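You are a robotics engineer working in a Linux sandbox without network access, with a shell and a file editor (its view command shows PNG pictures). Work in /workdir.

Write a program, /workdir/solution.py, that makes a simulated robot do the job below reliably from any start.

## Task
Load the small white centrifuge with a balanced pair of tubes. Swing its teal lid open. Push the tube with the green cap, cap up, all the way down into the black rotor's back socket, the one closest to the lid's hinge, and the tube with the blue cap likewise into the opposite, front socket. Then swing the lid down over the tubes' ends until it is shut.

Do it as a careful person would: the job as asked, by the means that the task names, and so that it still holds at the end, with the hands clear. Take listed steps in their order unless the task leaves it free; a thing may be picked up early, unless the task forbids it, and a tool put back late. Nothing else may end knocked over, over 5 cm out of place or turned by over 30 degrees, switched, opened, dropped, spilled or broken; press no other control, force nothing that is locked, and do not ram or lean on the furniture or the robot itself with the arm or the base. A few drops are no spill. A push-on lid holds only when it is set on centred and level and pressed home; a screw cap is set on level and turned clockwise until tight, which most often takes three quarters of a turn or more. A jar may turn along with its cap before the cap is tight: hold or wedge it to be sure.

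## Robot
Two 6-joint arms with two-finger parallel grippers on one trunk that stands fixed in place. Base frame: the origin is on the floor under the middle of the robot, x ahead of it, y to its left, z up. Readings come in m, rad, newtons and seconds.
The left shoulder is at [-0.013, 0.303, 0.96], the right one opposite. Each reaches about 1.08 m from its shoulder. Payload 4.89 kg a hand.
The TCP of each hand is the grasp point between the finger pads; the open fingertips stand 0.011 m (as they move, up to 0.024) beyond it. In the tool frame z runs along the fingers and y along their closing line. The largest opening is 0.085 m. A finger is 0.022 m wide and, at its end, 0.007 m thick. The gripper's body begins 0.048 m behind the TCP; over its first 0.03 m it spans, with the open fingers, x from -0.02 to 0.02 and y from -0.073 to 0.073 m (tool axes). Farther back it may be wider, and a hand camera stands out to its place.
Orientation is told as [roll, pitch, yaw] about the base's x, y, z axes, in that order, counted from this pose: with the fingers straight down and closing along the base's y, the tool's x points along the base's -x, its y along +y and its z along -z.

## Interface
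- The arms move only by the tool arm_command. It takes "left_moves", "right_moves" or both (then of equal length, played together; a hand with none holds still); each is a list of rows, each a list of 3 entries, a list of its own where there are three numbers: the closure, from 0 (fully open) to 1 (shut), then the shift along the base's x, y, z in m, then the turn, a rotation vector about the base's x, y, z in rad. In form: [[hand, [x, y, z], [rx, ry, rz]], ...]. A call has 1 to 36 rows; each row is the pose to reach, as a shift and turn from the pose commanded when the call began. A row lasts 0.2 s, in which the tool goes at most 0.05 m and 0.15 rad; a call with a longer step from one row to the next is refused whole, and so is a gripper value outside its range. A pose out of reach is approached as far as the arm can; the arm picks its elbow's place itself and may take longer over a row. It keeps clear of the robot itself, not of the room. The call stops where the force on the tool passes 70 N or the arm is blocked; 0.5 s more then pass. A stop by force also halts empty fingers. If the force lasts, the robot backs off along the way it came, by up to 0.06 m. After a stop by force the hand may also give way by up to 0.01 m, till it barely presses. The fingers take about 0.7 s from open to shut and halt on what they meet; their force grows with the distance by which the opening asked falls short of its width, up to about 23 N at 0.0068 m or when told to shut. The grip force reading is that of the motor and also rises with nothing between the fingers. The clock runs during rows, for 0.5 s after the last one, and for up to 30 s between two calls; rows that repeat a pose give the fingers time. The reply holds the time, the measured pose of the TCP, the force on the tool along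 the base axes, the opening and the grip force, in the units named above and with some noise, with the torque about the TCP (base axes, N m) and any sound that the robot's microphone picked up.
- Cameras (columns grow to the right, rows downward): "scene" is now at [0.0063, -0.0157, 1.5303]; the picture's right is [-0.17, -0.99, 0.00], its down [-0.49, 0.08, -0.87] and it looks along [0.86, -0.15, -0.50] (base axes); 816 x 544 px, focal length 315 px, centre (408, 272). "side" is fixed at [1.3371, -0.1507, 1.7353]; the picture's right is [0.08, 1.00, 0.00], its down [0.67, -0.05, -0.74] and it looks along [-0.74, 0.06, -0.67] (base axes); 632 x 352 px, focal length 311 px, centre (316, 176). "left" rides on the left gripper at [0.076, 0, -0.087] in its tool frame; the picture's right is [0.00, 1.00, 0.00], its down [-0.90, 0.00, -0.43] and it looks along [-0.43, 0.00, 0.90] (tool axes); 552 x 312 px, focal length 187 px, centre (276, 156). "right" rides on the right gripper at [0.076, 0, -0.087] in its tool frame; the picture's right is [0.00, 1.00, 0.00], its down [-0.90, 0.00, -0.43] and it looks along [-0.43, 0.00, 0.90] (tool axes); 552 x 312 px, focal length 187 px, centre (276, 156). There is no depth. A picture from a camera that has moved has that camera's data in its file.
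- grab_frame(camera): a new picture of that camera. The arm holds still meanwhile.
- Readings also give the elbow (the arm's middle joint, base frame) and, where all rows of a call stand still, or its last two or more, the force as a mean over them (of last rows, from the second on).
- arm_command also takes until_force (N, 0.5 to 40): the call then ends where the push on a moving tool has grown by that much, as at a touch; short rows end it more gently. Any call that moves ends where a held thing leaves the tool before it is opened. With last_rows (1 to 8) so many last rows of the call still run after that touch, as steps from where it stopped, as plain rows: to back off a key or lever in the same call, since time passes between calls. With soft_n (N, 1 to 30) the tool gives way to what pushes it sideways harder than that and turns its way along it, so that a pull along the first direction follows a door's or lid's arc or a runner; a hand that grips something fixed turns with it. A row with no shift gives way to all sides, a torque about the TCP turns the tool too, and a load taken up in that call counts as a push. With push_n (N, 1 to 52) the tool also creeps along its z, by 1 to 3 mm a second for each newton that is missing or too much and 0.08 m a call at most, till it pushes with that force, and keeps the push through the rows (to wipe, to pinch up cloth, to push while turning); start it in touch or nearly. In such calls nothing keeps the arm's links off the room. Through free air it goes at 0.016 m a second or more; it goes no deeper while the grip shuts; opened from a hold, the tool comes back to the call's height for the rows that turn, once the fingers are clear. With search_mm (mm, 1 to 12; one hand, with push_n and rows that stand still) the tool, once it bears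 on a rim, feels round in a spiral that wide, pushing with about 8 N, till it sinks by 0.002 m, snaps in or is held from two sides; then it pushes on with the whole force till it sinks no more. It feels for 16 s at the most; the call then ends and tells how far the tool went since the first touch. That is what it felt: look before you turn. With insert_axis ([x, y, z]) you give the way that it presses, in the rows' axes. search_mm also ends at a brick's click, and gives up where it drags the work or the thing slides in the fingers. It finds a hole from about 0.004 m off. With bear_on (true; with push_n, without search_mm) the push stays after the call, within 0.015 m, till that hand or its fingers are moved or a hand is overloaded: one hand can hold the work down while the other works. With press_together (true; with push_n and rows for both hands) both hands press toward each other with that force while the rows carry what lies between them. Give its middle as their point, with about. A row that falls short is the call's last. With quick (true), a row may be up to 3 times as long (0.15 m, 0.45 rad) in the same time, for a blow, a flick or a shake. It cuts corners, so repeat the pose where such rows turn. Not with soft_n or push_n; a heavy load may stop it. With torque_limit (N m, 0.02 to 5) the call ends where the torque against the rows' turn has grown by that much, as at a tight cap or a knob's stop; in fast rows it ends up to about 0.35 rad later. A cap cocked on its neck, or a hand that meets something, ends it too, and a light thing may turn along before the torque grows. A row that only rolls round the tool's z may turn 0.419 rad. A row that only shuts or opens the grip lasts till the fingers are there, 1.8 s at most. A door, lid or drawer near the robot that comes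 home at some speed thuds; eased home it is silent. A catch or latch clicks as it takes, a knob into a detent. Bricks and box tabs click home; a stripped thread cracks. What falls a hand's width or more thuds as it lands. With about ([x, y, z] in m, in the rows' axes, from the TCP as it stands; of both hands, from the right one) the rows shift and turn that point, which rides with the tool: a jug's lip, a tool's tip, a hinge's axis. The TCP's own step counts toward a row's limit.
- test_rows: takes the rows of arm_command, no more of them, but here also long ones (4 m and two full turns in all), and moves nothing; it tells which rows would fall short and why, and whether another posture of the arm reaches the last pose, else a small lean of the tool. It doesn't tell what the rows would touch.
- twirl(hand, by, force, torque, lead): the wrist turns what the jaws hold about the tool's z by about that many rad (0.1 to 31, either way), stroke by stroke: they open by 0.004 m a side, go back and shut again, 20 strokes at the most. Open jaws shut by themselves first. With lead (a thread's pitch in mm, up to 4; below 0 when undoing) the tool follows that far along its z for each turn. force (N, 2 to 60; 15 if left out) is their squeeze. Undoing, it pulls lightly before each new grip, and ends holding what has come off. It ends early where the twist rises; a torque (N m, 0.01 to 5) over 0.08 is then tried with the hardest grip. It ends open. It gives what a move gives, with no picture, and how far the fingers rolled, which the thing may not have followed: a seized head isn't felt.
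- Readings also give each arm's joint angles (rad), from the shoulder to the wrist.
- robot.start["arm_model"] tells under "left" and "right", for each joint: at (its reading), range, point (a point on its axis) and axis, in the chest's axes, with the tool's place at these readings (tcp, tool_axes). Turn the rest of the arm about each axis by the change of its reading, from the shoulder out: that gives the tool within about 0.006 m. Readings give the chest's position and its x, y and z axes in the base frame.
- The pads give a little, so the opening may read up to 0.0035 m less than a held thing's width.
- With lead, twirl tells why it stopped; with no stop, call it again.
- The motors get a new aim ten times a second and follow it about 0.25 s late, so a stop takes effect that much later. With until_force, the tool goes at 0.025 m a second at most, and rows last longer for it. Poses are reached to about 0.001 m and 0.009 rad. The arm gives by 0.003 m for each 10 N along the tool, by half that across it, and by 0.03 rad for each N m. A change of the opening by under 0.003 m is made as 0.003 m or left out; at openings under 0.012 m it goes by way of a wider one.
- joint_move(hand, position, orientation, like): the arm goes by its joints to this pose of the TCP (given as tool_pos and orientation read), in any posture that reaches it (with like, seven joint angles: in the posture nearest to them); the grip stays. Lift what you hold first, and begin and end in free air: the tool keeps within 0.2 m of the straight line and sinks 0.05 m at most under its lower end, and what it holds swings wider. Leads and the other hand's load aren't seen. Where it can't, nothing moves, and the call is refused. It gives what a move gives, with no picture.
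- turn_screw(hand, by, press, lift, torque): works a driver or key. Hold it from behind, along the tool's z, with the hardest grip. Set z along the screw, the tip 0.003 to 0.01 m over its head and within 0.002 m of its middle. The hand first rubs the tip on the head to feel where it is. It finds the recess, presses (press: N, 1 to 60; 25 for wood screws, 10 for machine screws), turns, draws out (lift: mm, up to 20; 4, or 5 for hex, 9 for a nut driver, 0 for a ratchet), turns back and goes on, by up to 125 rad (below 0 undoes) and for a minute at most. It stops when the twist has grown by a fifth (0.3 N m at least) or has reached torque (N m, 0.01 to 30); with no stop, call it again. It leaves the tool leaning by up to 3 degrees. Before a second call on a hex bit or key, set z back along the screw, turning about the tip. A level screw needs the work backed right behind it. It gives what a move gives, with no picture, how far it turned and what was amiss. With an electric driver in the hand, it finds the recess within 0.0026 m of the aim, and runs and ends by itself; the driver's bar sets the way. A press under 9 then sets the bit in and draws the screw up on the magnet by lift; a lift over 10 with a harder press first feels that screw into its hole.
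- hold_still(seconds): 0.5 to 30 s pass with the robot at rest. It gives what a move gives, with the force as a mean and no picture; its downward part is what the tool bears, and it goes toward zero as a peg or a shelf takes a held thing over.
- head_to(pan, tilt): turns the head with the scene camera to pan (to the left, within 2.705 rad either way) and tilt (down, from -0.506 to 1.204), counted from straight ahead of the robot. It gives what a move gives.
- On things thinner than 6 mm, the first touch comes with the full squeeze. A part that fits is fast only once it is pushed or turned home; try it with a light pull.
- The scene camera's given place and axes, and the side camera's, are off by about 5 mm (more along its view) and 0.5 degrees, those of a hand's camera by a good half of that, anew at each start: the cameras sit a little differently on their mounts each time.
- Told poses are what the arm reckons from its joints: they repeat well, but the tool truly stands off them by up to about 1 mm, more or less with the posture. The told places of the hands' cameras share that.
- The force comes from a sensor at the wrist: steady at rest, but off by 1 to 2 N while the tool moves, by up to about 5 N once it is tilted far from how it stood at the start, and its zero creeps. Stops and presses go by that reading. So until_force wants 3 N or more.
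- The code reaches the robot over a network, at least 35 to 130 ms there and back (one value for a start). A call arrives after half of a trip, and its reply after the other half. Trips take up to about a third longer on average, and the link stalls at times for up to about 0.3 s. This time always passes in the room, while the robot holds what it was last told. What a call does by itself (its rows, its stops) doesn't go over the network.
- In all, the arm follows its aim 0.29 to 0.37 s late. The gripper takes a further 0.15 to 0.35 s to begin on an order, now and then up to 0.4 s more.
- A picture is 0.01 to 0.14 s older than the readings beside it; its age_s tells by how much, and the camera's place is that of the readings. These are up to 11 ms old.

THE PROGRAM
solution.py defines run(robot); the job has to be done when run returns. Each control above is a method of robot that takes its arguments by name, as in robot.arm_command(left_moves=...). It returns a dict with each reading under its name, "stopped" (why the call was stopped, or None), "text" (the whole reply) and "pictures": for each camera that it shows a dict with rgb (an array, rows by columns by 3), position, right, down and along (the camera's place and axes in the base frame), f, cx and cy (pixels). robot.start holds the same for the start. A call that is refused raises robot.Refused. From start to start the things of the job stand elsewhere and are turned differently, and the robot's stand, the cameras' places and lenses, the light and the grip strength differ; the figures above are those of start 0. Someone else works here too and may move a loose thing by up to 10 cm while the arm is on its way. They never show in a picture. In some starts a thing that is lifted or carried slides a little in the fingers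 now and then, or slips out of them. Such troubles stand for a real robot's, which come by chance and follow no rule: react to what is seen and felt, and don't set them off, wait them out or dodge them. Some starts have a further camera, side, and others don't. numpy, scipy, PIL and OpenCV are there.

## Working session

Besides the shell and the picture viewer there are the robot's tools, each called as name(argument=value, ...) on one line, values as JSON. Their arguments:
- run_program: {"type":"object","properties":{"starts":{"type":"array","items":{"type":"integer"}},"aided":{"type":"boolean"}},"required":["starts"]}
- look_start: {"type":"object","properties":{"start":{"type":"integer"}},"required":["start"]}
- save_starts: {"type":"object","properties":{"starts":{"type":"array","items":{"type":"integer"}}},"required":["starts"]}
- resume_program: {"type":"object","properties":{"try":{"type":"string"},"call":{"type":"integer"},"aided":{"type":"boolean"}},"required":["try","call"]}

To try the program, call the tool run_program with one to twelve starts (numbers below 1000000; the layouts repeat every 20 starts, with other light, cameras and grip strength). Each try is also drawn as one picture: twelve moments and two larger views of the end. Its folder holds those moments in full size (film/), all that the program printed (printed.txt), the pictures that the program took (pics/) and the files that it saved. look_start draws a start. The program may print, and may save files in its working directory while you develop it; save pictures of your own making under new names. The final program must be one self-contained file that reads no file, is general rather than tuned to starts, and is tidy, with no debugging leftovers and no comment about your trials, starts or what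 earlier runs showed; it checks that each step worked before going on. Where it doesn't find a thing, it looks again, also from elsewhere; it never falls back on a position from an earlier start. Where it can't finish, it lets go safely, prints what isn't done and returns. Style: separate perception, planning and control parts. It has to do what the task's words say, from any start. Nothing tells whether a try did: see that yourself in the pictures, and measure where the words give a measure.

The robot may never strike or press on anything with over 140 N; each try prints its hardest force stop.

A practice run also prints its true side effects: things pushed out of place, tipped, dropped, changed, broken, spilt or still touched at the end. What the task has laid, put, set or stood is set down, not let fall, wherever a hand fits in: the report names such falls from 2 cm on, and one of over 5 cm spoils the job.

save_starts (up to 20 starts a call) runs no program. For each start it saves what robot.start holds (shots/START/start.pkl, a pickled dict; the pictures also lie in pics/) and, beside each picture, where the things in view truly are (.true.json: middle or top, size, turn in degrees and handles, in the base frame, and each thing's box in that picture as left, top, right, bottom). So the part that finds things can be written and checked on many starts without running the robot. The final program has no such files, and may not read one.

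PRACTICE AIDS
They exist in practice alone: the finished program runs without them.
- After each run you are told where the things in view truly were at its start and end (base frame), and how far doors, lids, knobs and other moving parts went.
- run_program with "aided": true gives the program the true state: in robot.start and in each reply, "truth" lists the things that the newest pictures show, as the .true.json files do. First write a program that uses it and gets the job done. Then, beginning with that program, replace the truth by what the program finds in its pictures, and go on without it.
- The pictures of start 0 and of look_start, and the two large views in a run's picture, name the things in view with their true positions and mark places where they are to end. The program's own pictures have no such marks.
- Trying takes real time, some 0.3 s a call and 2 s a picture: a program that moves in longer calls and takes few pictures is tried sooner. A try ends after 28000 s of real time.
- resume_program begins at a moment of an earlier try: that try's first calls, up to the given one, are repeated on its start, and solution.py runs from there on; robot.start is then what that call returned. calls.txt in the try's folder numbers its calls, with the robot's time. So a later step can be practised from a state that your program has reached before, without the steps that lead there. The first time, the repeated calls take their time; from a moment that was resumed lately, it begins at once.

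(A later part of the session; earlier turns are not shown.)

```bash
cd /workdir/dev && ls && wc -l p*.py && cat build.sh && cat p0_head.py p1_perc.py
```

```text
b1.py
b2.py
b3.py
build.sh
cam.py
e1.py
e2.py
e3.py
ed.py
ev.py
g1.py
g2.py
g3.py
g4.py
g5.py
g6.py
g7.py
kin.py
lib.py
lib0.py
mkres.py
mont.py
old2_p2.py
old2_p3.py
old_p1.py
old_p2.py
old_p3.py
p0_head.py
p1_perc.py
p2_plan.py
p3_ctrl.py
p9_dev.py
pk.py
relsum.py
rs.py
rv.py
t1.py
t2.py
t3.py
t4.py
t5.py
t6.py
t7.py
t8.py
t9.py
w1.py
w2.py
w3.py
w4.py
w5.py
w6.py
w7.py
x_drop.py
x_res.py
  100 p0_head.py
  472 p1_perc.py
  420 p2_plan.py
  393 p3_ctrl.py
   50 p9_dev.py
   19 pk.py
 1454 total
#!/bin/bash
cd /workdir/dev
if [ "$1" = dev ]; then cat p0_head.py p1_perc.py p2_plan.py p3_ctrl.py p9_dev.py $2 > ../solution.py; else cat p0_head.py p1_perc.py p2_plan.py p3_ctrl.py > ../solution.py; fi
python3 -m py_compile ../solution.py && echo built
"""Load the centrifuge: open the lid, seat the green and the blue tube in the rotor, shut the lid.

Perception  fits models of the lid, the rotor and the tubes to pictures.
Planning    turns what was seen into tool poses that the arm can reach.
Control     moves the arm, checks each step and repairs what went wrong.

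Lengths are in m, angles in rad and forces in N, all in the robot's base frame.
"""
from contextlib import suppress
from dataclasses import dataclass
from functools import lru_cache
from itertools import product

import cv2
import numpy as np
from scipy.linalg import block_diag
from scipy.optimize import differential_evolution
from scipy.spatial.transform import Rotation

# Sizes of the things. The centrifuge's frame has its origin in the middle of the hinge,
# x toward the back and z up.
LID_FRONT, LID_BACK = -0.312, -0.005
LID_HALF_WIDTH, LID_HALF_THICKNESS, LID_ROUNDING = 0.160, 0.011, 0.008
HANDLE_REACH, HANDLE_HALF_LENGTH, HANDLE_RADIUS = 0.343, 0.045, 0.0045
HOUSING_TOP, DISC_TOP, BENCH_TOP = -0.012, -0.107, -0.217
BOWL_RADIUS = 0.120
ROTOR_CENTRE = np.array([-0.165, 0.0, -0.067])
SOCKET_ORBIT, SOCKET_DEPTH = 0.062, 0.040
RIM_HALF_SIDE, RIM_HALF_WIDTH = 0.0155, 0.0022
TUBE_LENGTH, TUBE_RADIUS = 0.085, 0.010
CAP_HEIGHT, CAP_RADIUS = 0.014, 0.011
CAP_TO_FOOT = TUBE_LENGTH - CAP_HEIGHT / 2
RACK_HALF_SIZE = np.array([0.087, 0.030, 0.020])
RACK_SLOTS = (-0.06, -0.02, 0.02, 0.06)
JAW_SPAN, FINGER_REACH, FINGER_HALF_WIDTH = 0.085, 0.023, 0.011

X, Y, Z = np.eye(3)
deg = np.radians


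class Unfinished(Exception):
    """The job cannot be carried on."""


def turn(axis, angle=1.0):
    return Rotation.from_rotvec(np.asarray(axis, float) * angle).as_matrix()


def turn_between(start, end):
    return Rotation.from_matrix(end @ start.T).as_rotvec()


def unit(vector):
    return vector / np.linalg.norm(vector, axis=-1, keepdims=True)


def wrap(angle, period=2 * np.pi):
    return (angle + period / 2) % period - period / 2


def heading(yaw):
    return np.array([np.cos(yaw), np.sin(yaw), 0.0])


def place(points, pose):
    """Points of a model in the base frame; a pose is [x, y, z, yaw, pitch]."""
    return np.asarray(points) @ (turn(Z, pose[3]) @ turn(Y, pose[4])).T + pose[:3]


def level_ring(count):
    return np.array([heading(angle) for angle in np.linspace(0, 2 * np.pi, count, False)])


@dataclass
class Tube:
    """A tube, by the middle of its cap and its direction from foot to cap."""
    cap: np.ndarray
    axis: np.ndarray

    @property
    def lean(self):
        return np.arccos(np.clip(self.axis[2], -1, 1))

    @property
    def upright(self):
        return self.lean < deg(1)

    @property
    def pose(self):
        return np.r_[self.cap, np.arctan2(self.axis[1], self.axis[0]), self.lean]

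    @property
    def frame(self):
        return turn(Z, self.pose[3]) @ turn(Y, self.lean)

    def at(self, station):
        """The point of the axis that lies so far from the cap toward the foot."""
        return self.cap - station * self.axis


# ======================================================================================
# Perception
# ======================================================================================

def tealness(r, g, b):
    return (np.minimum(g, b + 0.06 * g) - r - 1.5 * np.maximum(b - g, 0)) / (g + 30)


def greenness(r, g, b):
    return np.minimum(g - r, 2 * (g - b)) / (g + 30)


def blueness(r, g, b):
    return (b - np.maximum(r, g)) / (b + 30)


def yellowness(r, g, b):
    return (np.minimum(r, g) - b - 2 * np.maximum(r - g - 0.15 * r, 0)) / (r + 30) - 0.27


def brightness(r, g, b):
    return (r + g + b) / 765


def darkness(r, g, b):
    return -brightness(r, g, b)


def full_colour(r, g, b):
    return np.dstack([r, g, b]) / 255


CAP_SHADES = {"green": greenness, "blue": blueness}
ROOM_TINT = np.array([1.0, 1.0, 0.93])


class Camera:
    """A camera's faults: its colour cast, and how it sits off its told place (a shift and a turn)."""

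    def __init__(self, wide_picture):
        colours = cv2.GaussianBlur(np.asarray(wide_picture["rgb"], np.float32), (0, 0), 1.5).reshape(-1, 3)
        colours = colours[np.abs(colours.mean(axis=1) - 110) < 90]
        self.gains = ROOM_TINT / np.median(colours / (colours[:, 1:2] + 1e-3), axis=0)
        self.error = np.zeros(6)
        self.certainty = np.diag(1 / np.array([0.003, 0.003, 0.004, 0.006, 0.006, 0.006]) ** 2)

    def balanced(self, rgb):
        """A picture without the cast. A burnt-out channel counts as the pixel's brightest."""
        even = (rgb * self.gains).astype(np.float32)
        return np.where(rgb > 250, even.max(axis=2, keepdims=True), even)


class View:
    """A picture with its camera. A hand camera has fingers in its way."""

    def __init__(self, picture, camera, jaw_gap=None):
        self.rgb = camera.balanced(np.asarray(picture["rgb"]))
        self.told_position = np.asarray(picture["position"], float)
        self.told_axes = np.array([picture[key] for key in ("right", "down", "along")], float)
        self.focal = picture["f"]
        self.centre = np.array([picture["cx"], picture["cy"]]) - 0.5
        self.camera = camera
        self.jaw_gap = jaw_gap
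        self.shades = {}

    def stance(self, error=None):
        """The camera's true place and axes."""
        error = self.camera.error if error is None else error
        return self.told_position + error[:3] @ self.told_axes, turn(error[3:]) @ self.told_axes

    def depth(self, points):
        position, axes = self.stance()
        return (points - position) @ axes[2]

    def project(self, points, error=None):
        position, axes = self.stance(error)
        local = (points - position) @ axes.T
        return self.centre + self.focal * local[..., :2] / np.maximum(local[..., 2:], 1e-3)

    def rays(self, pixels):
        flat = (np.asarray(pixels, float) - self.centre) / self.focal
        return flat @ self.stance()[1][:2] + self.stance()[1][2]

    def on_level(self, pixels, height):
        position, rays = self.stance()[0], self.rays(pixels)
        return position + rays * (height - position[2]) / np.minimum(rays[..., 2:], -1e-3)

    def shows(self, pixels):
        """Which pixels lie in the picture and clear of the fingers."""
        size = np.array(self.rgb.shape[1::-1])
        inside = np.all((pixels > 3) & (pixels < size - 4), axis=-1)
        if self.jaw_gap is None:
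            return inside
        across, down = np.moveaxis((pixels - self.centre) / self.focal, -1, 0)
        between = (np.abs(across) < 4 * self.jaw_gap - 0.04) & (down < 0.6)
        return inside & ((down < 0.05) | between)

    def shade(self, rule):
        if rule not in self.shades:
            smooth = cv2.GaussianBlur(self.rgb, (0, 0), 0.8)
            self.shades[rule] = rule(*np.moveaxis(smooth, -1, 0)).astype(np.float32)
        return self.shades[rule]

    def sample(self, rule, pixels):
        grid = np.asarray(pixels, np.float32).reshape(len(pixels), -1, 2)
        values = cv2.remap(self.shade(rule), grid, None, cv2.INTER_LINEAR,
                           borderMode=cv2.BORDER_REPLICATE)
        return values.reshape(np.shape(pixels)[:-1] + values.shape[2:])

    def contrast(self, pixels, step):
        """How much the colour changes between a step before and a step behind some pixels."""
        change = self.sample(full_colour, pixels + step) - self.sample(full_colour, pixels - step)
        return np.linalg.norm(change, axis=-1)

    def patches(self, rule, level):
        """Outlines of the patches where a shade is above a level."""
        mask = (self.shade(rule) > level).astype(np.uint8)
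        mask = cv2.morphologyEx(mask, cv2.MORPH_OPEN, np.ones((3, 3), np.uint8))
        outlines = cv2.findContours(mask, cv2.RETR_EXTERNAL, cv2.CHAIN_APPROX_NONE)[0]
        return [outline[:, 0].astype(np.float32) for outline in outlines if len(outline) > 10]


@dataclass
class Body:
    """A convex body. At its outline the colour changes, and its own shade, if it has one, drops."""
    points: np.ndarray
    rule: callable
    spacing: float
    noise: float

    def marks(self, view, pose):
        """Model points on the outline, and the outward direction at each in the picture."""
        ahead = self.points[view.depth(place(self.points, pose)) > 0.03]
        if len(ahead) < 8:
            return np.zeros((0, 3)), np.zeros((0, 2))
        pixels = view.project(place(ahead, pose))
        hull = cv2.convexHull(pixels.astype(np.float32), returnPoints=False)[:, 0]
        hull = np.append(hull, hull[0])
        sides = np.diff(pixels[hull], axis=0)
        along = np.append(0, np.cumsum(np.linalg.norm(sides, axis=1)))
        steps = np.linspace(0, along[-1], int(np.clip(along[-1] / self.spacing, 16, 600)), False)
        points = np.column_stack([np.interp(steps, along, ahead[hull, i]) for i in range(3)])
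        sides = unit(sides[np.searchsorted(along, steps, "right") - 1])
        return points, np.column_stack([sides[:, 1], -sides[:, 0]])

    def response(self, view, pixels, normals, depths):
        if self.rule is None:
            return view.contrast(pixels, normals)
        inside, outside = (np.clip(view.sample(self.rule, pixels + side * 2 * normals), 0, 0.2)
                           for side in (-1, 1))
        return view.contrast(pixels, normals) * np.clip((inside - outside) / 0.08, 0, 1)


@dataclass
class Bars:
    """Thin straight bars whose shade drops at both their sides."""
    ends: np.ndarray
    half_width: float
    rule: callable
    noise: float

    def marks(self, view, pose):
        """Model points along the bars, and the direction across at each in the picture."""
        points, ways = [], []
        for start, end in self.ends:
            count = int(np.linalg.norm(end - start) / 0.004) + 1
            points.append(np.linspace(start, end, count))
            ways.append(np.tile(0.001 * unit(end - start), (count, 1)))
        points, ways = np.vstack(points), np.vstack(ways)
        sides = view.project(place(points + ways, pose)) - view.project(place(points, pose))
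        sides = unit(sides + 1e-9)
        return points, np.column_stack([sides[:, 1], -sides[:, 0]])

    def response(self, view, pixels, normals, depths):
        half = (self.half_width * view.focal / depths)[:, None, None]
        drops = [view.sample(self.rule, pixels + side * (half - 1) * normals)
                 - view.sample(self.rule, pixels + side * (half + 1) * normals) for side in (-1, 1)]
        return np.sqrt(np.maximum(drops[0], 0) * np.maximum(drops[1], 0))


def lid_model():
    reach = [np.linspace(LID_FRONT + LID_ROUNDING, LID_BACK - LID_ROUNDING, 5),
             np.linspace(-1, 1, 5) * (LID_HALF_WIDTH - LID_ROUNDING),
             np.array([-1, 1]) * (LID_HALF_THICKNESS - LID_ROUNDING)]
    ball = unit(np.array([way for way in product((-1, 0, 1), repeat=3) if any(way)], float))
    points = (np.array(list(product(*reach)))[:, None] + LID_ROUNDING * ball).reshape(-1, 3)
    return Body(points, tealness, spacing=6, noise=6.0)


def handle_model():
    bar, half = -HANDLE_REACH, HANDLE_HALF_LENGTH
    ends = [[[bar, 0.013 - half, 0], [bar, half - 0.013, 0]]]
    ends += [[[bar + 0.012, side * half, 0], [bar + 0.024, side * half, 0]] for side in (-1, 1)]
    return Bars(np.array(ends), HANDLE_RADIUS, darkness, noise=1.2)


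def rotor_model():
    quarters = [turn(Z, k * np.pi / 2) for k in range(4)]
    side = np.array([[1, -0.7, 0], [1, 0.7, 0]]) * RIM_HALF_SIDE
    ends = [(side @ edge.T + SOCKET_ORBIT * X) @ socket.T for socket, edge in product(quarters, quarters)]
    return Bars(np.array(ends), RIM_HALF_WIDTH, brightness, noise=2.0)


def rack_model():
    corners = np.array(list(product((-1, 1), (-1, 1), (0, 1))))
    plate, frame = corners * [0.087, 0.030, 0.005], corners * [0.082, 0.017, 0.040]
    return Body(np.vstack([plate, frame]), yellowness, spacing=5, noise=4.0)


def cylinder(radius, low, high):
    return np.vstack([radius * level_ring(24) + height * Z for height in (low, high)])


LID, HANDLE, ROTOR, RACK = lid_model(), handle_model(), rotor_model(), rack_model()
GLASS = Body(cylinder(TUBE_RADIUS, -CAP_TO_FOOT, 0), None, spacing=3, noise=5.0)
CAPS = {colour: Body(cylinder(CAP_RADIUS, -CAP_HEIGHT / 2, CAP_HEIGHT / 2), shade, spacing=2, noise=2.0)
        for colour, shade in CAP_SHADES.items()}


def trace(part, view, pose, reach):
    """Seek a part's edges within so many pixels of where a pose puts them."""
    points, normals = part.marks(view, pose)
    depths = view.depth(place(points, pose))
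    pixels = view.project(place(points, pose))
    keep = view.shows(pixels) & (depths > 0.03)
    points, normals, depths, pixels = points[keep], normals[keep], depths[keep], pixels[keep]
    if not len(points):
        return points, normals, pixels, np.zeros(0, bool)
    offsets = np.arange(-reach, reach + 0.01, 0.25)
    lines = pixels[:, None] + offsets[:, None] * normals[:, None]
    strength = part.response(view, lines, normals[:, None], depths)
    best = np.argmax(strength * (1 - 0.3 * (offsets / reach) ** 2), axis=1)
    found = lines[np.arange(len(best)), best]
    return points, normals, found, (strength.max(axis=1) > 0.02) & view.shows(found)


@dataclass
class Fit:
    pose: np.ndarray
    support: list
    mount_error: np.ndarray
    mount_certainty: np.ndarray

    def calibrate(self, camera):
        camera.error, camera.certainty = self.mount_error, self.mount_certainty


def fit(parts, views, guess, spread, reaches):
    """Fit a model's pose and the camera's mount to views of one camera, coarse to fine.

    The support tells for each part what share of its edges was found where the fit has them.
    """
    camera = views[0].camera
    prior = np.r_[guess, camera.error]
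    certainty = block_diag(np.diag(1 / np.maximum(spread, 1e-6) ** 2), camera.certainty)
    state = prior.copy()
    for reach in reaches:
        camera.error = state[5:].copy()
        traces = [(view, *trace(part, view, state[:5], reach)) for part, view in product(parts, views)]
        owners = np.repeat(np.arange(len(traces)) // len(views), [len(t[1]) for t in traces])
        seen = np.concatenate([t[4] for t in traces])
        trust = seen / np.array([part.noise for part in parts])[owners] ** 2

        def misses(at):
            return np.concatenate([((view.project(place(points, at[:5]), at[5:]) - found) * normals).sum(1)
                                   for view, points, normals, found, _ in traces])

        for _ in range(4):
            miss = misses(state)
            slopes = np.column_stack([(misses(state + step) - miss) / 1e-5 for step in 1e-5 * np.eye(11)])
            weights = trust / (1 + (miss / max(0.8, reach / 4)) ** 2)
            normal = slopes.T @ (weights[:, None] * slopes) + certainty
            state -= np.linalg.solve(normal, slopes.T @ (weights * miss) + certainty @ (state - prior))
    camera.error = prior[5:]
    hits = seen & (np.abs(misses(state)) < 1.5)
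    support = [hits[owners == i].sum() / max(np.sum(owners == i), 12) for i in range(len(parts))]
    return Fit(state[:5], support, state[5:], np.linalg.inv(np.linalg.inv(normal)[5:, 5:]))


def spot_lid(view):
    """Rough pose of the shut lid: the teal patch that is a level oblong of the lid's shape."""
    eye = view.stance()[0]
    length, width = LID_BACK - LID_FRONT, 2 * LID_HALF_WIDTH
    best = None
    for level in (0.05, 0.08, 0.11, 0.15):
        for outline in view.patches(tealness, level):
            if cv2.contourArea(outline) < 900 or view.rays(outline)[:, 2].max() > -0.1:
                continue
            flat = (view.on_level(outline, eye[2] - 1) - eye)[:, :2].astype(np.float32)
            middle, sides, angle = cv2.minAreaRect(flat)
            drop = np.sqrt(1.08 * length * width / np.prod(sides))
            if max(sides) > 1.4 * min(sides) or cv2.contourArea(flat) < 0.75 * np.prod(sides):
                continue
            yaw = wrap(deg(angle), np.pi / 2)
            hinge = eye + drop * np.array([*middle, -1]) - heading(yaw) * (LID_FRONT + LID_BACK) / 2
            if np.linalg.norm(hinge - eye) > 1.8:
                continue
            found = fit([LID], [view], np.r_[hinge, yaw, 0], np.array([0.1, 0.1, 0.1, 0.3, 0]), (8, 5, 3))
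            if found.support[0] > (best.support[0] if best else 0.6):
                best = found
    return best.pose if best else None


def fit_shut_lid(views, guess):
    """The shut lid, by its teal outline and then by its handle; None if the views don't show it."""
    rough = fit([LID], views, guess, np.array([0.05, 0.05, 0.05, 0.1, 0]), (20, 12, 6))
    found = fit([LID, HANDLE], views, rough.pose, np.array([0.05, 0.05, 0.05, 0.1, 0]), (8, 5, 3, 2))
    return found if found.support[0] > 0.4 and found.support[1] > 0.6 else None


def lid_angle(views, hinge, guess):
    """How far the lid stands open; None if the views don't show it."""
    best = None
    for angle in [guess, *deg(np.arange(0, 96, 6))]:
        found = fit([LID], views, np.r_[hinge[:4], angle], np.array([0, 0, 0, 0, 0.3]), (12, 6, 3))
        if found.support[0] > (best.support[0] + 0.1 if best else 0.4):
            best = found
    return best.pose[4] if best else None


def fit_rotor(views, guess):
    """The rotor, by the bright rims of its sockets; None if the views don't show it."""
    rims = ROTOR.marks(views[0], guess)[0]
    mouths = SOCKET_ORBIT * level_ring(4)

    def contrast(pose):
        return sum(np.median(view.sample(brightness, view.project(place(rims, pose))))
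                   - np.median(view.sample(brightness, view.project(place(mouths, pose))))
                   for view in views)

    shifts = (-0.005, 0, 0.005)
    trials = [guess + [dx, dy, dz, spin, 0] for dx, dy, dz in product(shifts, repeat=3)
              for spin in deg(np.arange(-45, 45, 3))]
    found = fit([ROTOR], views, max(trials, key=contrast), np.array([0.02, 0.02, 0.02, 0.2, 0]), (4, 3, 2))
    return found if found.support[0] > 0.6 else None


def spot_caps(view, colour, low, high):
    """Pixels of the patches that have a cap's colour, and its size at a height from low to high."""
    spots = []
    for level in (0.08, 0.13, 0.2):
        for outline in view.patches(CAP_SHADES[colour], level):
            middle, sides, _ = cv2.minAreaRect(outline)
            middle, sides = np.array(middle), np.array(sides) + 1
            if view.rays(middle)[2] > -0.2 or any(np.linalg.norm(middle - spot) < 5 for spot in spots):
                continue
            small, large = (2 * CAP_RADIUS * view.focal / max(view.depth(view.on_level(middle, height)), 0.05)
                            for height in (low, high))
            slant = np.linalg.norm(view.rays(middle))
            if max(sides) > 0.5 * small and max(sides) < 1.45 * large * slant + 2:
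                spots.append(middle)
    return spots


def cap_likeness(view, colour, points):
    """How well a ball of a cap's size at each of some points stands out in a cap's colour, up to 1."""
    pixels = view.project(points)
    radii = CAP_RADIUS * view.focal / np.maximum(view.depth(points), 0.03)
    ring = radii[:, None, None] * level_ring(12)[:, :2]
    inner, outer = (np.clip(view.sample(CAP_SHADES[colour], pixels[:, None] + size * ring) / 0.16, 0, 1)
                    for size in (0.5, 1.8))
    return (inner.mean(axis=1) - outer.mean(axis=1)) * view.shows(pixels)


def locate_caps(views, colour, low, high):
    """Points at which at least two views agree on something like a cap, the likeliest first."""
    found = []
    for view in views:
        for spot in spot_caps(view, colour, low, high):
            line = view.on_level(spot, np.arange(low, high, 0.002)[:, None])
            likeness = np.sort([cap_likeness(other, colour, line) for other in views], axis=0)
            best = np.argmax(likeness.sum(axis=0))
            if likeness[-2, best] > 0.35:
                found.append((likeness[:, best].sum(), line[best]))
    caps = []
    for _, point in sorted(found, key=lambda entry: -entry[0]):
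        if all(np.linalg.norm(point - cap) > 0.02 for cap in caps):
            caps.append(point)
    return caps


def glass_likeness(views, cap, axes):
    """How well the views have the two straight sides of a tube that runs from a cap along each axis."""
    spine = cap - np.linspace(0.012, CAP_TO_FOOT - 0.003, 14)[:, None] * axes[:, None]
    total, count = 0, 6
    for view in views:
        across = unit(np.cross(axes, cap - view.stance()[0]) + 1e-9)[:, None]
        out = unit(view.project(spine + 0.001 * across) - view.project(spine))
        bare = (np.linalg.norm(view.project(spine) - view.project(cap), axis=-1)
                > CAP_RADIUS * view.focal / view.depth(cap))
        sides = []
        for side in (-1, 1):
            pixels = view.project(spine + side * TUBE_RADIUS * across)
            edge = np.max([view.contrast(pixels + shift * out, out)
                           - view.contrast(pixels + shift * out, out[..., ::-1] * [1, -1])
                           for shift in (-1, 0, 1)], axis=0)
            sides.append(np.clip(edge / 0.1, 0, 1) * view.shows(pixels))
        total = total + (np.sqrt(sides[0] * sides[1]) * bare).sum(axis=1)
        count = count + bare.sum(axis=1)
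    return total / count


def unrest(height, axes):
    """How far a tube with its cap so high above the floor is from lying level or resting on one end."""
    rise = axes[..., 2]
    foot = height - CAP_TO_FOOT * rise - TUBE_RADIUS * np.sqrt(1 - np.minimum(rise ** 2, 1))
    level = CAP_TO_FOOT * np.abs(rise) + 3 * max(height - 0.06, 0)
    on_cap = 0.015 + max(height - 0.02, 0)
    return np.maximum(-foot, np.minimum(np.minimum(foot, level), on_cap))


def refit_tube(views, colour, tube, free_lean=False, hold_height=False):
    """A tube fitted from a close guess, and what share of its cap's outline was found."""
    spread = np.array([0.02, 0.02, 0.02 * (not hold_height), 0.3 * (not tube.upright), 0.3 * free_lean])
    found = fit([CAPS[colour], GLASS], views, tube.pose, spread, (4, 3, 2))
    axis = Z if tube.upright else place(Z, found.pose) - found.pose[:3]
    return Tube(found.pose[:3], axis), found.support[0]


def fit_tube(views, colour, cap, floor):
    """A tube in any pose of rest, from a rough place of its cap, and the fit's merit from 0 to 2."""
    cap = fit([CAPS[colour]], views, np.r_[cap, 0, 0], np.array([0.02, 0.02, 0.02, 0, 0]), (6, 4)).pose[:3]
    axes = np.vstack([np.sin(lean) * level_ring(int(90 * np.sin(lean))) + np.cos(lean) * Z
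                      for lean in deg(np.arange(12, 180, 6))])
    scores = glass_likeness(views, cap, axes) - 12 * unrest(cap[2] - floor, axes)
    trials = [refit_tube(views, colour, Tube(cap, Z))]
    for _ in range(4):
        axis = axes[np.argmax(scores)]
        scores[axes @ axis > np.cos(deg(20))] = -np.inf
        tube, support = refit_tube(views, colour, Tube(cap, axis), free_lean=True)
        if tube.lean < deg(12):
            continue
        if abs(tube.axis[2]) < 0.2 and tube.cap[2] < floor + CAP_RADIUS + 0.005:
            tube, support = refit_tube(views, colour, Tube(tube.cap, heading(tube.pose[3])))
        trials.append((tube, support))

    def merit(trial):
        tube, support = trial
        return (support + glass_likeness(views, tube.cap, tube.axis[None])[0]
                - 12 * unrest(tube.cap[2] - floor, tube.axis) + 0.15 * tube.upright)

    best = max(trials, key=merit)
    return best[0], merit(best)


def fit_rack(views, bench):
    """Pose of the yellow rack; None if the views don't show it."""
    best = None
    for view in views:
        for outline in view.patches(yellowness, 0.08):
            flat = view.on_level(outline, bench + 0.02)[:, :2].astype(np.float32)
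            middle, sides, angle = cv2.minAreaRect(flat)
            if 0.12 < max(sides) < 0.25:
                guess = np.r_[middle, bench, deg(angle if sides[0] > sides[1] else angle + 90), 0]
                found = fit([RACK], views, guess, np.array([0.03, 0.03, 0.003, 0.3, 0]), (10, 6, 3))
                if found.support[0] > (best.support[0] if best else 0.4):
                    best = found
    return best.pose if best else None


def free_room(views, grid):
    """For a grid of points on the bench, how far each is from anything but plain bench."""
    seen, busy = np.zeros((2, *grid.shape[:2]), bool)
    for view in views:
        pixels = view.project(grid)
        edges = np.hypot(*(view.contrast(pixels, step) for step in 1.5 * np.eye(2))) > 0.12
        seen |= view.shows(pixels)
        busy |= view.shows(pixels) & edges
    plain = np.pad(seen & ~busy, 1).astype(np.uint8)
    return cv2.distanceTransform(plain, cv2.DIST_L2, 5)[1:-1, 1:-1] * np.linalg.norm(grid[0, 1] - grid[0, 0])
```

```bash
cd /workdir/dev && cat p2_plan.py
```

```text
# ======================================================================================
# Planning
# ======================================================================================

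FINGERS_DOWN = np.diag([-1.0, 1.0, -1.0])
LEAST_ELBOW_BEND = 0.35
BAR_DEPTH = 0.005
WIDEST_SWING = deg(88)
STEEPEST_TILT = deg(56)
FRONT_STRIP = 0.2
IMPOSSIBLE = 100.0


@dataclass
class Pose:
    position: np.ndarray
    rotation: np.ndarray

    def shifted(self, shift):
        return Pose(self.position + shift, self.rotation)

    def backed(self, distance):
        return self.shifted(-distance * self.rotation[:, 2])

    def raised_to(self, height):
        return self.shifted(max(height - self.position[2], 0) * Z)

    def carries(self, points):
        return points @ self.rotation.T + self.position


def tool(tilt=0.0, yaw=0.0, roll=0.0):
    """Fingers tilted from straight down toward a heading, and rolled about their own axis."""
    return turn(Z, yaw) @ turn(Y, -tilt) @ FINGERS_DOWN @ turn(Z, roll)


def swing_and_roll(rotation):
    """An orientation as the shortest swing of the fingers from straight down, and a roll about them."""
    way = rotation[:, 2]
    swing = unit(np.cross(-Z, way) + 1e-12) * np.arccos(np.clip(-way[2], -1, 1))
    rolled = FINGERS_DOWN @ turn(-swing) @ rotation
    return np.r_[swing, np.arctan2(rolled[1, 0], rolled[0, 0])]


def way_between(start, goal, stride):
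    """Poses along a straight way. The wrist never rolls through its back, where its range ends."""
    first, last = swing_and_roll(start.rotation), swing_and_roll(goal.rotation)
    shift = goal.position - start.position
    count = int(max(np.linalg.norm(shift) / stride, np.linalg.norm(last - first) / 0.115)) + 1
    return [Pose(start.position + shift * k / count, turn(angles[:3]) @ FINGERS_DOWN @ turn(Z, angles[3]))
            for k, angles in enumerate(np.linspace(first, last, count + 1)) if k]


@lru_cache
def hand_shape(gap):
    """Points on the outside of the gripper and its camera, in the tool's frame."""
    pad, tip = gap / 2, FINGER_REACH
    outline = np.array([(-0.26, 0.055, 0.055), (-0.17, 0.042, 0.042), (-0.095, 0.038, 0.04),
                        (-0.08, 0.02, 0.066), (-0.07, 0.02, 0.066), (tip - 0.047, 0.014, pad + 0.032),
                        (tip - 0.02, 0.011, pad + 0.0145), (tip - 0.017, 0.011, pad + 0.008),
                        (tip, 0.011, pad + 0.007)])
    points = list(product((0.05, 0.08, 0.105), (-0.024, 0, 0.024), (-0.125, -0.076)))
    for z in np.r_[outline[:, 0], np.arange(-0.23, -0.1, 0.03), np.arange(-0.06, tip, 0.011)]:
        thick, wide = (np.interp(z, outline[:, 0], outline[:, i]) for i in (1, 2))
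        inner = pad if z > -0.048 else wide / 3
        points += product((-thick, 0, thick), (-wide, -inner, inner, wide), [z])
    return np.array(points)


@dataclass
class Block:
    middle: np.ndarray
    half_size: np.ndarray
    rotation: np.ndarray

    def distance(self, points):
        beyond = np.abs((points - self.middle) @ self.rotation) - self.half_size
        return np.linalg.norm(np.maximum(beyond, 0), axis=-1) + np.minimum(beyond.max(axis=-1), 0)


def tube_block(tube):
    half_size = np.array([CAP_RADIUS, CAP_RADIUS, TUBE_LENGTH / 2])
    return Block(tube.at(CAP_TO_FOOT - TUBE_LENGTH / 2), half_size, tube.frame)


@dataclass
class Grip:
    """A way to take a tube. The slant is the fingers' tilt when the tube is held upright."""
    tube: Tube
    pose: Pose
    gap: float
    slant: float

    @property
    def can_stand(self):
        return abs(self.slant) < STEEPEST_TILT

    @property
    def approach(self):
        return self.pose.shifted(0.05 * Z)

    def moved(self, cap, lean, yaw):
        """The same grip with the tube elsewhere, leaning in the plane between the pads."""
        rotation = tool(self.slant - lean, yaw)
        change = rotation @ self.pose.rotation.T
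        pose = Pose(cap + change @ (self.pose.position - self.tube.cap), rotation)
        return Grip(Tube(cap, change @ self.tube.axis), pose, self.gap, self.slant)


class Chain:
    """One arm's kinematics, to tell which poses it reaches with some bend left in the elbow."""

    def __init__(self, start, hand):
        model = start["arm_model"][hand]
        chest, origin = np.array(start["chest axes"]), np.array(start["chest position"])
        self.joints = np.linalg.norm(model["axis"], axis=1) > 0.5
        self.rest = np.array(model["at"])[self.joints]
        self.axes = unit(np.array(model["axis"])[self.joints] @ chest)
        self.points = np.array(model["point"])[self.joints] @ chest + origin
        self.tool = Pose(np.array(model["tcp"]) @ chest + origin, (np.array(model["tool_axes"]) @ chest).T)
        self.low, self.high = (np.array(model["range"])[self.joints] + [0.05, -0.05]).T
        self.low[2] = LEAST_ELBOW_BEND

    def forward(self, angles):
        rotation, shift, points, axes = np.eye(3), np.zeros(3), [], []
        for point, axis, angle in zip(self.points, self.axes, angles - self.rest):
            points.append(rotation @ point + shift)
            axes.append(rotation @ axis)
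            rotation = rotation @ turn(axis, angle)
            shift = points[-1] - rotation @ point
        pose = Pose(rotation @ self.tool.position + shift, rotation @ self.tool.rotation)
        return pose, np.array(points), np.array(axes)

    def solve(self, goal):
        """Joint angles for a pose, in the posture that the arm starts in; None if out of reach."""
        angles = self.rest.copy()
        for _ in range(60):
            pose, points, axes = self.forward(angles)
            miss = np.r_[goal.position - pose.position, 0.3 * turn_between(pose.rotation, goal.rotation)]
            if np.linalg.norm(miss) < 2e-4:
                return angles
            slopes = np.hstack([np.cross(axes, pose.position - points), 0.3 * axes]).T
            step = slopes.T @ np.linalg.solve(slopes @ slopes.T + 1e-4 * np.eye(6), miss)
            angles = np.clip(angles + step * min(1, 0.3 / np.abs(step).max()), self.low, self.high)
        return None

    def reaches(self, *poses):
        return all(self.solve(pose) is not None for pose in poses)


class Scene:
    """What is known of the centrifuge and of the things round it."""

    def __init__(self, hinge):
        self.hinge = hinge
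        self.lid = 0.0
        self.rotor = np.r_[self.point(ROTOR_CENTRE), self.yaw, 0]
        self.rack = None
        self.in_bowl = {}

    @property
    def yaw(self):
        return self.hinge[3]

    def point(self, local):
        return place(local, self.hinge)

    def local(self, points):
        return (points - self.hinge[:3]) @ turn(Z, self.yaw)

    def level(self, local_height):
        return self.hinge[2] + local_height

    def bar(self, angle):
        return self.point(turn(Y, angle) @ (-HANDLE_REACH * X))

    def off_centre(self, points):
        return np.linalg.norm((points - self.rotor[:3])[..., :2], axis=-1)

    def floor(self, points):
        """The height of what lies under some points: the rotor's disc, the housing or the bench."""
        housed = np.all(np.abs(self.local(points) - ROTOR_CENTRE)[..., :2] < 0.15, axis=-1)
        in_bowl = self.off_centre(points) < BOWL_RADIUS + 0.003
        return self.level(np.where(in_bowl, DISC_TOP, np.where(housed, HOUSING_TOP, BENCH_TOP)))

    def seat(self, colour, spin=None):
        """Where a tube's cap is when the tube is all the way down in its socket."""
        out = heading(self.rotor[3] if spin is None else spin) * (1 if colour == "green" else -1)
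        return self.rotor[:3] + SOCKET_ORBIT * out + (CAP_TO_FOOT - SOCKET_DEPTH) * Z

    def in_socket(self, colour, slack):
        """Whether a tube was seen upright in its socket, at most so far from all the way down."""
        tube = self.in_bowl.get(colour)
        if tube is None or not tube.upright:
            return False
        miss = tube.cap - self.seat(colour)
        return np.linalg.norm(miss[:2]) < 0.009 and abs(miss[2]) < slack

    def fixed_clearance(self, points):
        """How far points are from the centrifuge, save for the disc that is the floor of its bowl."""
        local = self.local(points)

        def block(middle, half_size, rotation=np.eye(3)):
            return Block(np.array(middle), np.array(half_size), rotation).distance(local)

        swing, spin = turn(Y, self.lid), turn(Z, self.rotor[3] - self.yaw)
        centre = self.local(self.rotor[:3])
        housing = block([-0.165, 0, HOUSING_TOP - 0.11], [0.155, 0.16, 0.11])
        console = block([-0.365, 0, -0.16], [0.046, 0.16, 0.06])
        parts = [np.maximum(housing, BOWL_RADIUS - self.off_centre(points)),
                 np.maximum(console, (local - [-0.36, 0, -0.138]) @ [-0.62, 0, 0.78]),
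                 block([-0.372, 0, -0.148], [0.03, 0.1, 0.02], turn(Y, -0.67)),
                 block(swing @ [-0.175, 0, 0], [0.175, LID_HALF_WIDTH, LID_HALF_THICKNESS], swing),
                 block(centre - 0.01 * Z, [0.011, 0.011, 0.028])]
        parts += [block(centre + SOCKET_ORBIT * spin @ out - 0.025 * Z, [0.018, 0.018, 0.025], spin)
                  for out in level_ring(4)]
        return np.min(parts, axis=0)

    def clearance(self, points, target):
        """How far points are from everything known but the floor and the tube that is being handled."""
        tubes, blocks = list(self.in_bowl.values()), []
        if self.rack is not None:
            blocks.append(Block(self.rack[:3] + RACK_HALF_SIZE[2] * Z, RACK_HALF_SIZE, turn(Z, self.rack[3])))
            tubes += [Tube(place([slot, 0, CAP_TO_FOOT + 0.005], self.rack), Z) for slot in RACK_SLOTS]
        blocks += [tube_block(tube) for tube in tubes if np.linalg.norm(tube.cap - target.cap) > 0.018]
        return np.min([self.fixed_clearance(points)] + [block.distance(points) for block in blocks], axis=0)

    def could_be_cap(self, point):
        """Whether a point is free and within the work space, unlike green keys and mirror images."""
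        local = self.local(point)
        return (-0.85 < local[0] < 0 and abs(local[1]) < 0.4 and point[2] > self.floor(point) - 0.005
                and self.fixed_clearance(point) > 0.002)

    def bench_grid(self):
        """Points on the bench in front of the centrifuge."""
        xs, ys = np.meshgrid(np.arange(-0.8, -0.41, 0.005), np.arange(-FRONT_STRIP, FRONT_STRIP, 0.005))
        return self.point(np.dstack([xs, ys, np.full_like(xs, BENCH_TOP)]))


class Planner:
    """Tool poses for one arm in the scene."""

    def __init__(self, chain, scene):
        self.chain, self.scene = chain, scene

    @property
    def side(self):
        """1 if the arm comes from the centrifuge's right, -1 if from its left."""
        return 1 if self.scene.local(self.chain.points[0])[1] < 0 else -1

    @property
    def travel_height(self):
        """A height of the hand at which a hanging tube clears the housing."""
        return self.scene.level(HOUSING_TOP) + CAP_TO_FOOT + 0.03

    def tilted(self, tilt, roll=0.0):
        return tool(tilt, self.scene.yaw, self.side * roll)

    def gate(self, rotation):
        """A pose in front of the housing, from which the ways to the lid, rotor and bench are free."""
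        return Pose(self.scene.point([LID_FRONT - 0.1, 0, 0.17]), rotation)

    def route(self, start, goal):
        """Straight up, across at the travel height, and straight down."""
        clear = start.raised_to(self.travel_height - 0.06)
        turned = Pose(start.position, goal.rotation).raised_to(self.travel_height)
        over = goal.raised_to(self.travel_height)
        return [clear, turned, over, goal] if self.chain.reaches(turned) else \
            [start.raised_to(self.travel_height), over, goal]

    # ---- the lid

    def handle_grip(self, angle):
        """The jaws round the handle's bar. The hand stays nearly level, so the bar turns in them."""
        dip = np.interp(angle, [0, deg(75)], deg([30, 3]))
        level = tool(np.pi / 2, self.side * deg(15), self.side * np.pi / 2)
        return Pose(self.scene.bar(angle), turn(Z, self.scene.yaw) @ turn(Y, dip) @ level).backed(BAR_DEPTH)

    def handle_gap(self):
        """With the lid up, the lower finger has only the slot between bar and lid to open into."""
        return np.interp(self.scene.lid, deg([0, 40]), [0.034, 0.024])

    def angle_at(self, pose):
        """The lid's angle when a hand at this pose holds the bar."""
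        local = self.scene.local(pose.backed(-BAR_DEPTH).position)
        return np.arctan2(local[2], -local[0])

    def widest_swing(self):
        angles = np.arange(WIDEST_SWING, 0, -deg(1))
        return next((angle for angle in angles if self.chain.reaches(self.handle_grip(angle))), 0.0)

    def handle_lookouts(self):
        """Views of the shut lid from three sides, which also bring out the error of the camera's mount."""
        return [Pose(self.scene.bar(0), self.tilted(deg(tilt), deg(roll))).backed(distance)
                for tilt, roll, distance in ((35, -80, 0.11), (12, 0, 0.15), (35, 80, 0.11))]

    def lid_lookouts(self):
        near = self.handle_grip(self.scene.lid).backed(0.09)
        return [near.backed(0.04).shifted(0.08 * Z), near]

    # ---- views of the rotor and the bench

    def least_tilt(self, position, first, rolls=(0,)):
        """The tilt of the fingers, from a first choice on, with which the arm gets to a position."""
        for tilt in np.arange(first, deg(46), deg(2.5)):
            poses = [Pose(position, self.tilted(tilt, roll)) for roll in rolls]
            if self.chain.reaches(*poses, *(pose.raised_to(self.travel_height) for pose in poses)):
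                return tilt
        raise Unfinished("a place that the job needs is out of reach")

    def lookouts(self, position, rolls):
        tilt = self.least_tilt(position, deg(5), deg(rolls))
        return [Pose(position, self.tilted(tilt, roll)) for roll in deg(rolls)]

    def rotor_lookouts(self, rise):
        return self.lookouts(self.scene.point(ROTOR_CENTRE + [-0.01, 0, 0.11 + rise]), (-100, 0, 100))

    def bench_lookouts(self):
        spots = ((-0.63, 0.07), (-0.63, -0.07), (-0.5, -0.1), (-0.5, 0.1))
        return [Pose(self.scene.point([x, y, 0.16]), self.tilted(0)) for x, y in spots]

    def close_lookouts(self, cap):
        """Views of a cap from three sides, as low as the things round it allow."""
        local = np.clip(self.scene.local(cap), [-1, -0.14, BENCH_TOP + 0.07], [0, 0.14, 0])
        for rise in np.arange(0.08, 0.3, 0.02):
            poses = self.lookouts(self.scene.point(local + rise * Z), (80, 0, -80))
            points = np.vstack([pose.carries(hand_shape(JAW_SPAN)) for pose in poses])
            if self.scene.fixed_clearance(points).min() > 0.025:
                break
        return poses

    # ---- grips on a tube

    def socket_tilt(self, colour):
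        return self.least_tilt(self.scene.seat(colour), deg(15))

    def room_for(self, grip, target):
        """The least clearance of the open hand at a grip and on its way down there."""
        hand = grip.pose.carries(hand_shape(grip.gap))
        room = self.scene.clearance(np.vstack([hand + rise * Z for rise in (0, 0.05, 0.12)]), target).min()
        height = hand[:, 2].min() - self.scene.floor(grip.tube.cap)
        return room if height > -0.002 else min(room, height + 0.002)

    def awkwardness(self, grip):
        """Grows with the hand's tilt and roll, and with how much of it leaves the free strip of bench."""
        angles = swing_and_roll(grip.pose.rotation)
        jaws_slope = abs(np.arcsin(grip.pose.rotation[2, 1]))
        if np.linalg.norm(angles[:3]) > STEEPEST_TILT or abs(angles[3]) > deg(155) or jaws_slope > deg(35):
            return IMPOSSIBLE
        local = self.scene.local(grip.pose.carries(hand_shape(grip.gap)))
        astray = np.mean((np.abs(local[:, 1]) > FRONT_STRIP) & (local[:, 2] < 0))
        return 0.3 * np.linalg.norm(angles[:3]) + 0.1 * abs(angles[3]) + 3 * astray

    def can_make(self, grip):
        return self.chain.reaches(grip.pose, grip.approach.raised_to(self.travel_height))

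    def choose(self, options, target):
        """Of some grips, each with a cost of its own, the best that is clear and in reach; or None."""
        costs = [cost + self.awkwardness(grip) for grip, cost in options]
        best, best_cost = None, IMPOSSIBLE
        for index in np.argsort(costs):
            if costs[index] >= best_cost:
                break
            grip = options[index][0]
            room = self.room_for(grip, target)
            cost = costs[index] + 100 * max(0.012 - room, 0)
            if room > 0.002 and cost < best_cost and self.can_make(grip):
                best, best_cost = grip, cost
        return best

    def grip_for(self, tube, socket_tilt):
        """A grip fit for the socket if there is one, else one to stand the tube up with, else any."""
        options = []
        for about in np.linspace(0, 2 * np.pi, 36, False):
            if tube.upright:
                pose = Pose(tube.cap, tool(socket_tilt, about))
                options += [(Grip(tube, pose, gap, socket_tilt), cost) for gap, cost in ((0.042, 0), (0.032, 0.3))]
            for slant, sign in product(deg([15, 30, 45, 55, 70, 90, 110, 135]), (1, -1)):
                rotation = tube.frame @ tool(sign * slant, about)
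                if -rotation[2, 2] < np.cos(STEEPEST_TILT):
                    continue
                inset = (0.009 - FINGER_HALF_WIDTH * abs(np.cos(slant))) / np.sin(slant)
                depth = FINGER_REACH - max(inset, 0) if slant > deg(40) else 0.008
                stations = (0.008,) if slant < STEEPEST_TILT else (0.0, 0.018, 0.035, 0.052, 0.068)
                for station, (gap, cost) in product(stations, ((0.042, 2), (0.03, 2.3))):
                    grip = Grip(tube, Pose(tube.at(station), rotation).backed(depth), gap, sign * slant)
                    options.append((grip, cost + (not grip.can_stand) * (1.5 + 4 * abs(station - 0.035))))
        return self.choose(options, tube) or self.tight_grip(tube)

    def tight_grip(self, tube):
        """For a tube that is hemmed in: the grip by the fingertips that has most room; or None."""
        def grip(about, slant, station, bite, aside, sign):
            rotation = tube.frame @ tool(slant, about, np.pi * (sign < 0))
            depth = FINGER_REACH - (bite - 0.007 * abs(np.cos(slant))) / np.sin(slant)
            pose = Pose(tube.at(station) + aside * rotation[:, 1], rotation).backed(depth)
            return Grip(tube, pose, 0.028, sign * slant)

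        def cost(values, sign):
            trial = grip(*values, sign)
            return 0.001 * self.awkwardness(trial) - min(self.room_for(trial, tube), 0.004) - 0.4 * values[3]

        bounds = [deg([-60, 60]), deg([45, 135]), (0.003, 0.068), (-0.003, 0.005), (-0.002, 0.002)]
        results = [(differential_evolution(cost, bounds, (sign,), maxiter=30, popsize=12, polish=False), sign)
                   for sign in (1, -1)]
        grips = [grip(*result.x, sign) for result, sign in sorted(results, key=lambda pair: pair[0].fun)
                 if result.fun < 0.006]
        return next(filter(self.can_make, grips), None)

    def put_down(self, grip, spot):
        """The grip moved to a spot on the bench: standing the tube if it can, else laying it down."""
        if grip.can_stand:
            places = [grip.moved(spot + CAP_TO_FOOT * Z, 0, yaw) for yaw in np.linspace(0, 2 * np.pi, 24, False)]
        else:
            lean = np.sign(grip.slant) * np.pi / 2
            yaws = self.scene.yaw + deg([90, -90, 60, -60, 120, -120])
            places = [grip.moved(spot + CAP_RADIUS * Z + 0.035 * np.sign(lean) * heading(yaw), lean, yaw)
                      for yaw in yaws]
        return self.choose([(moved, 0) for moved in places], grip.tube)
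```

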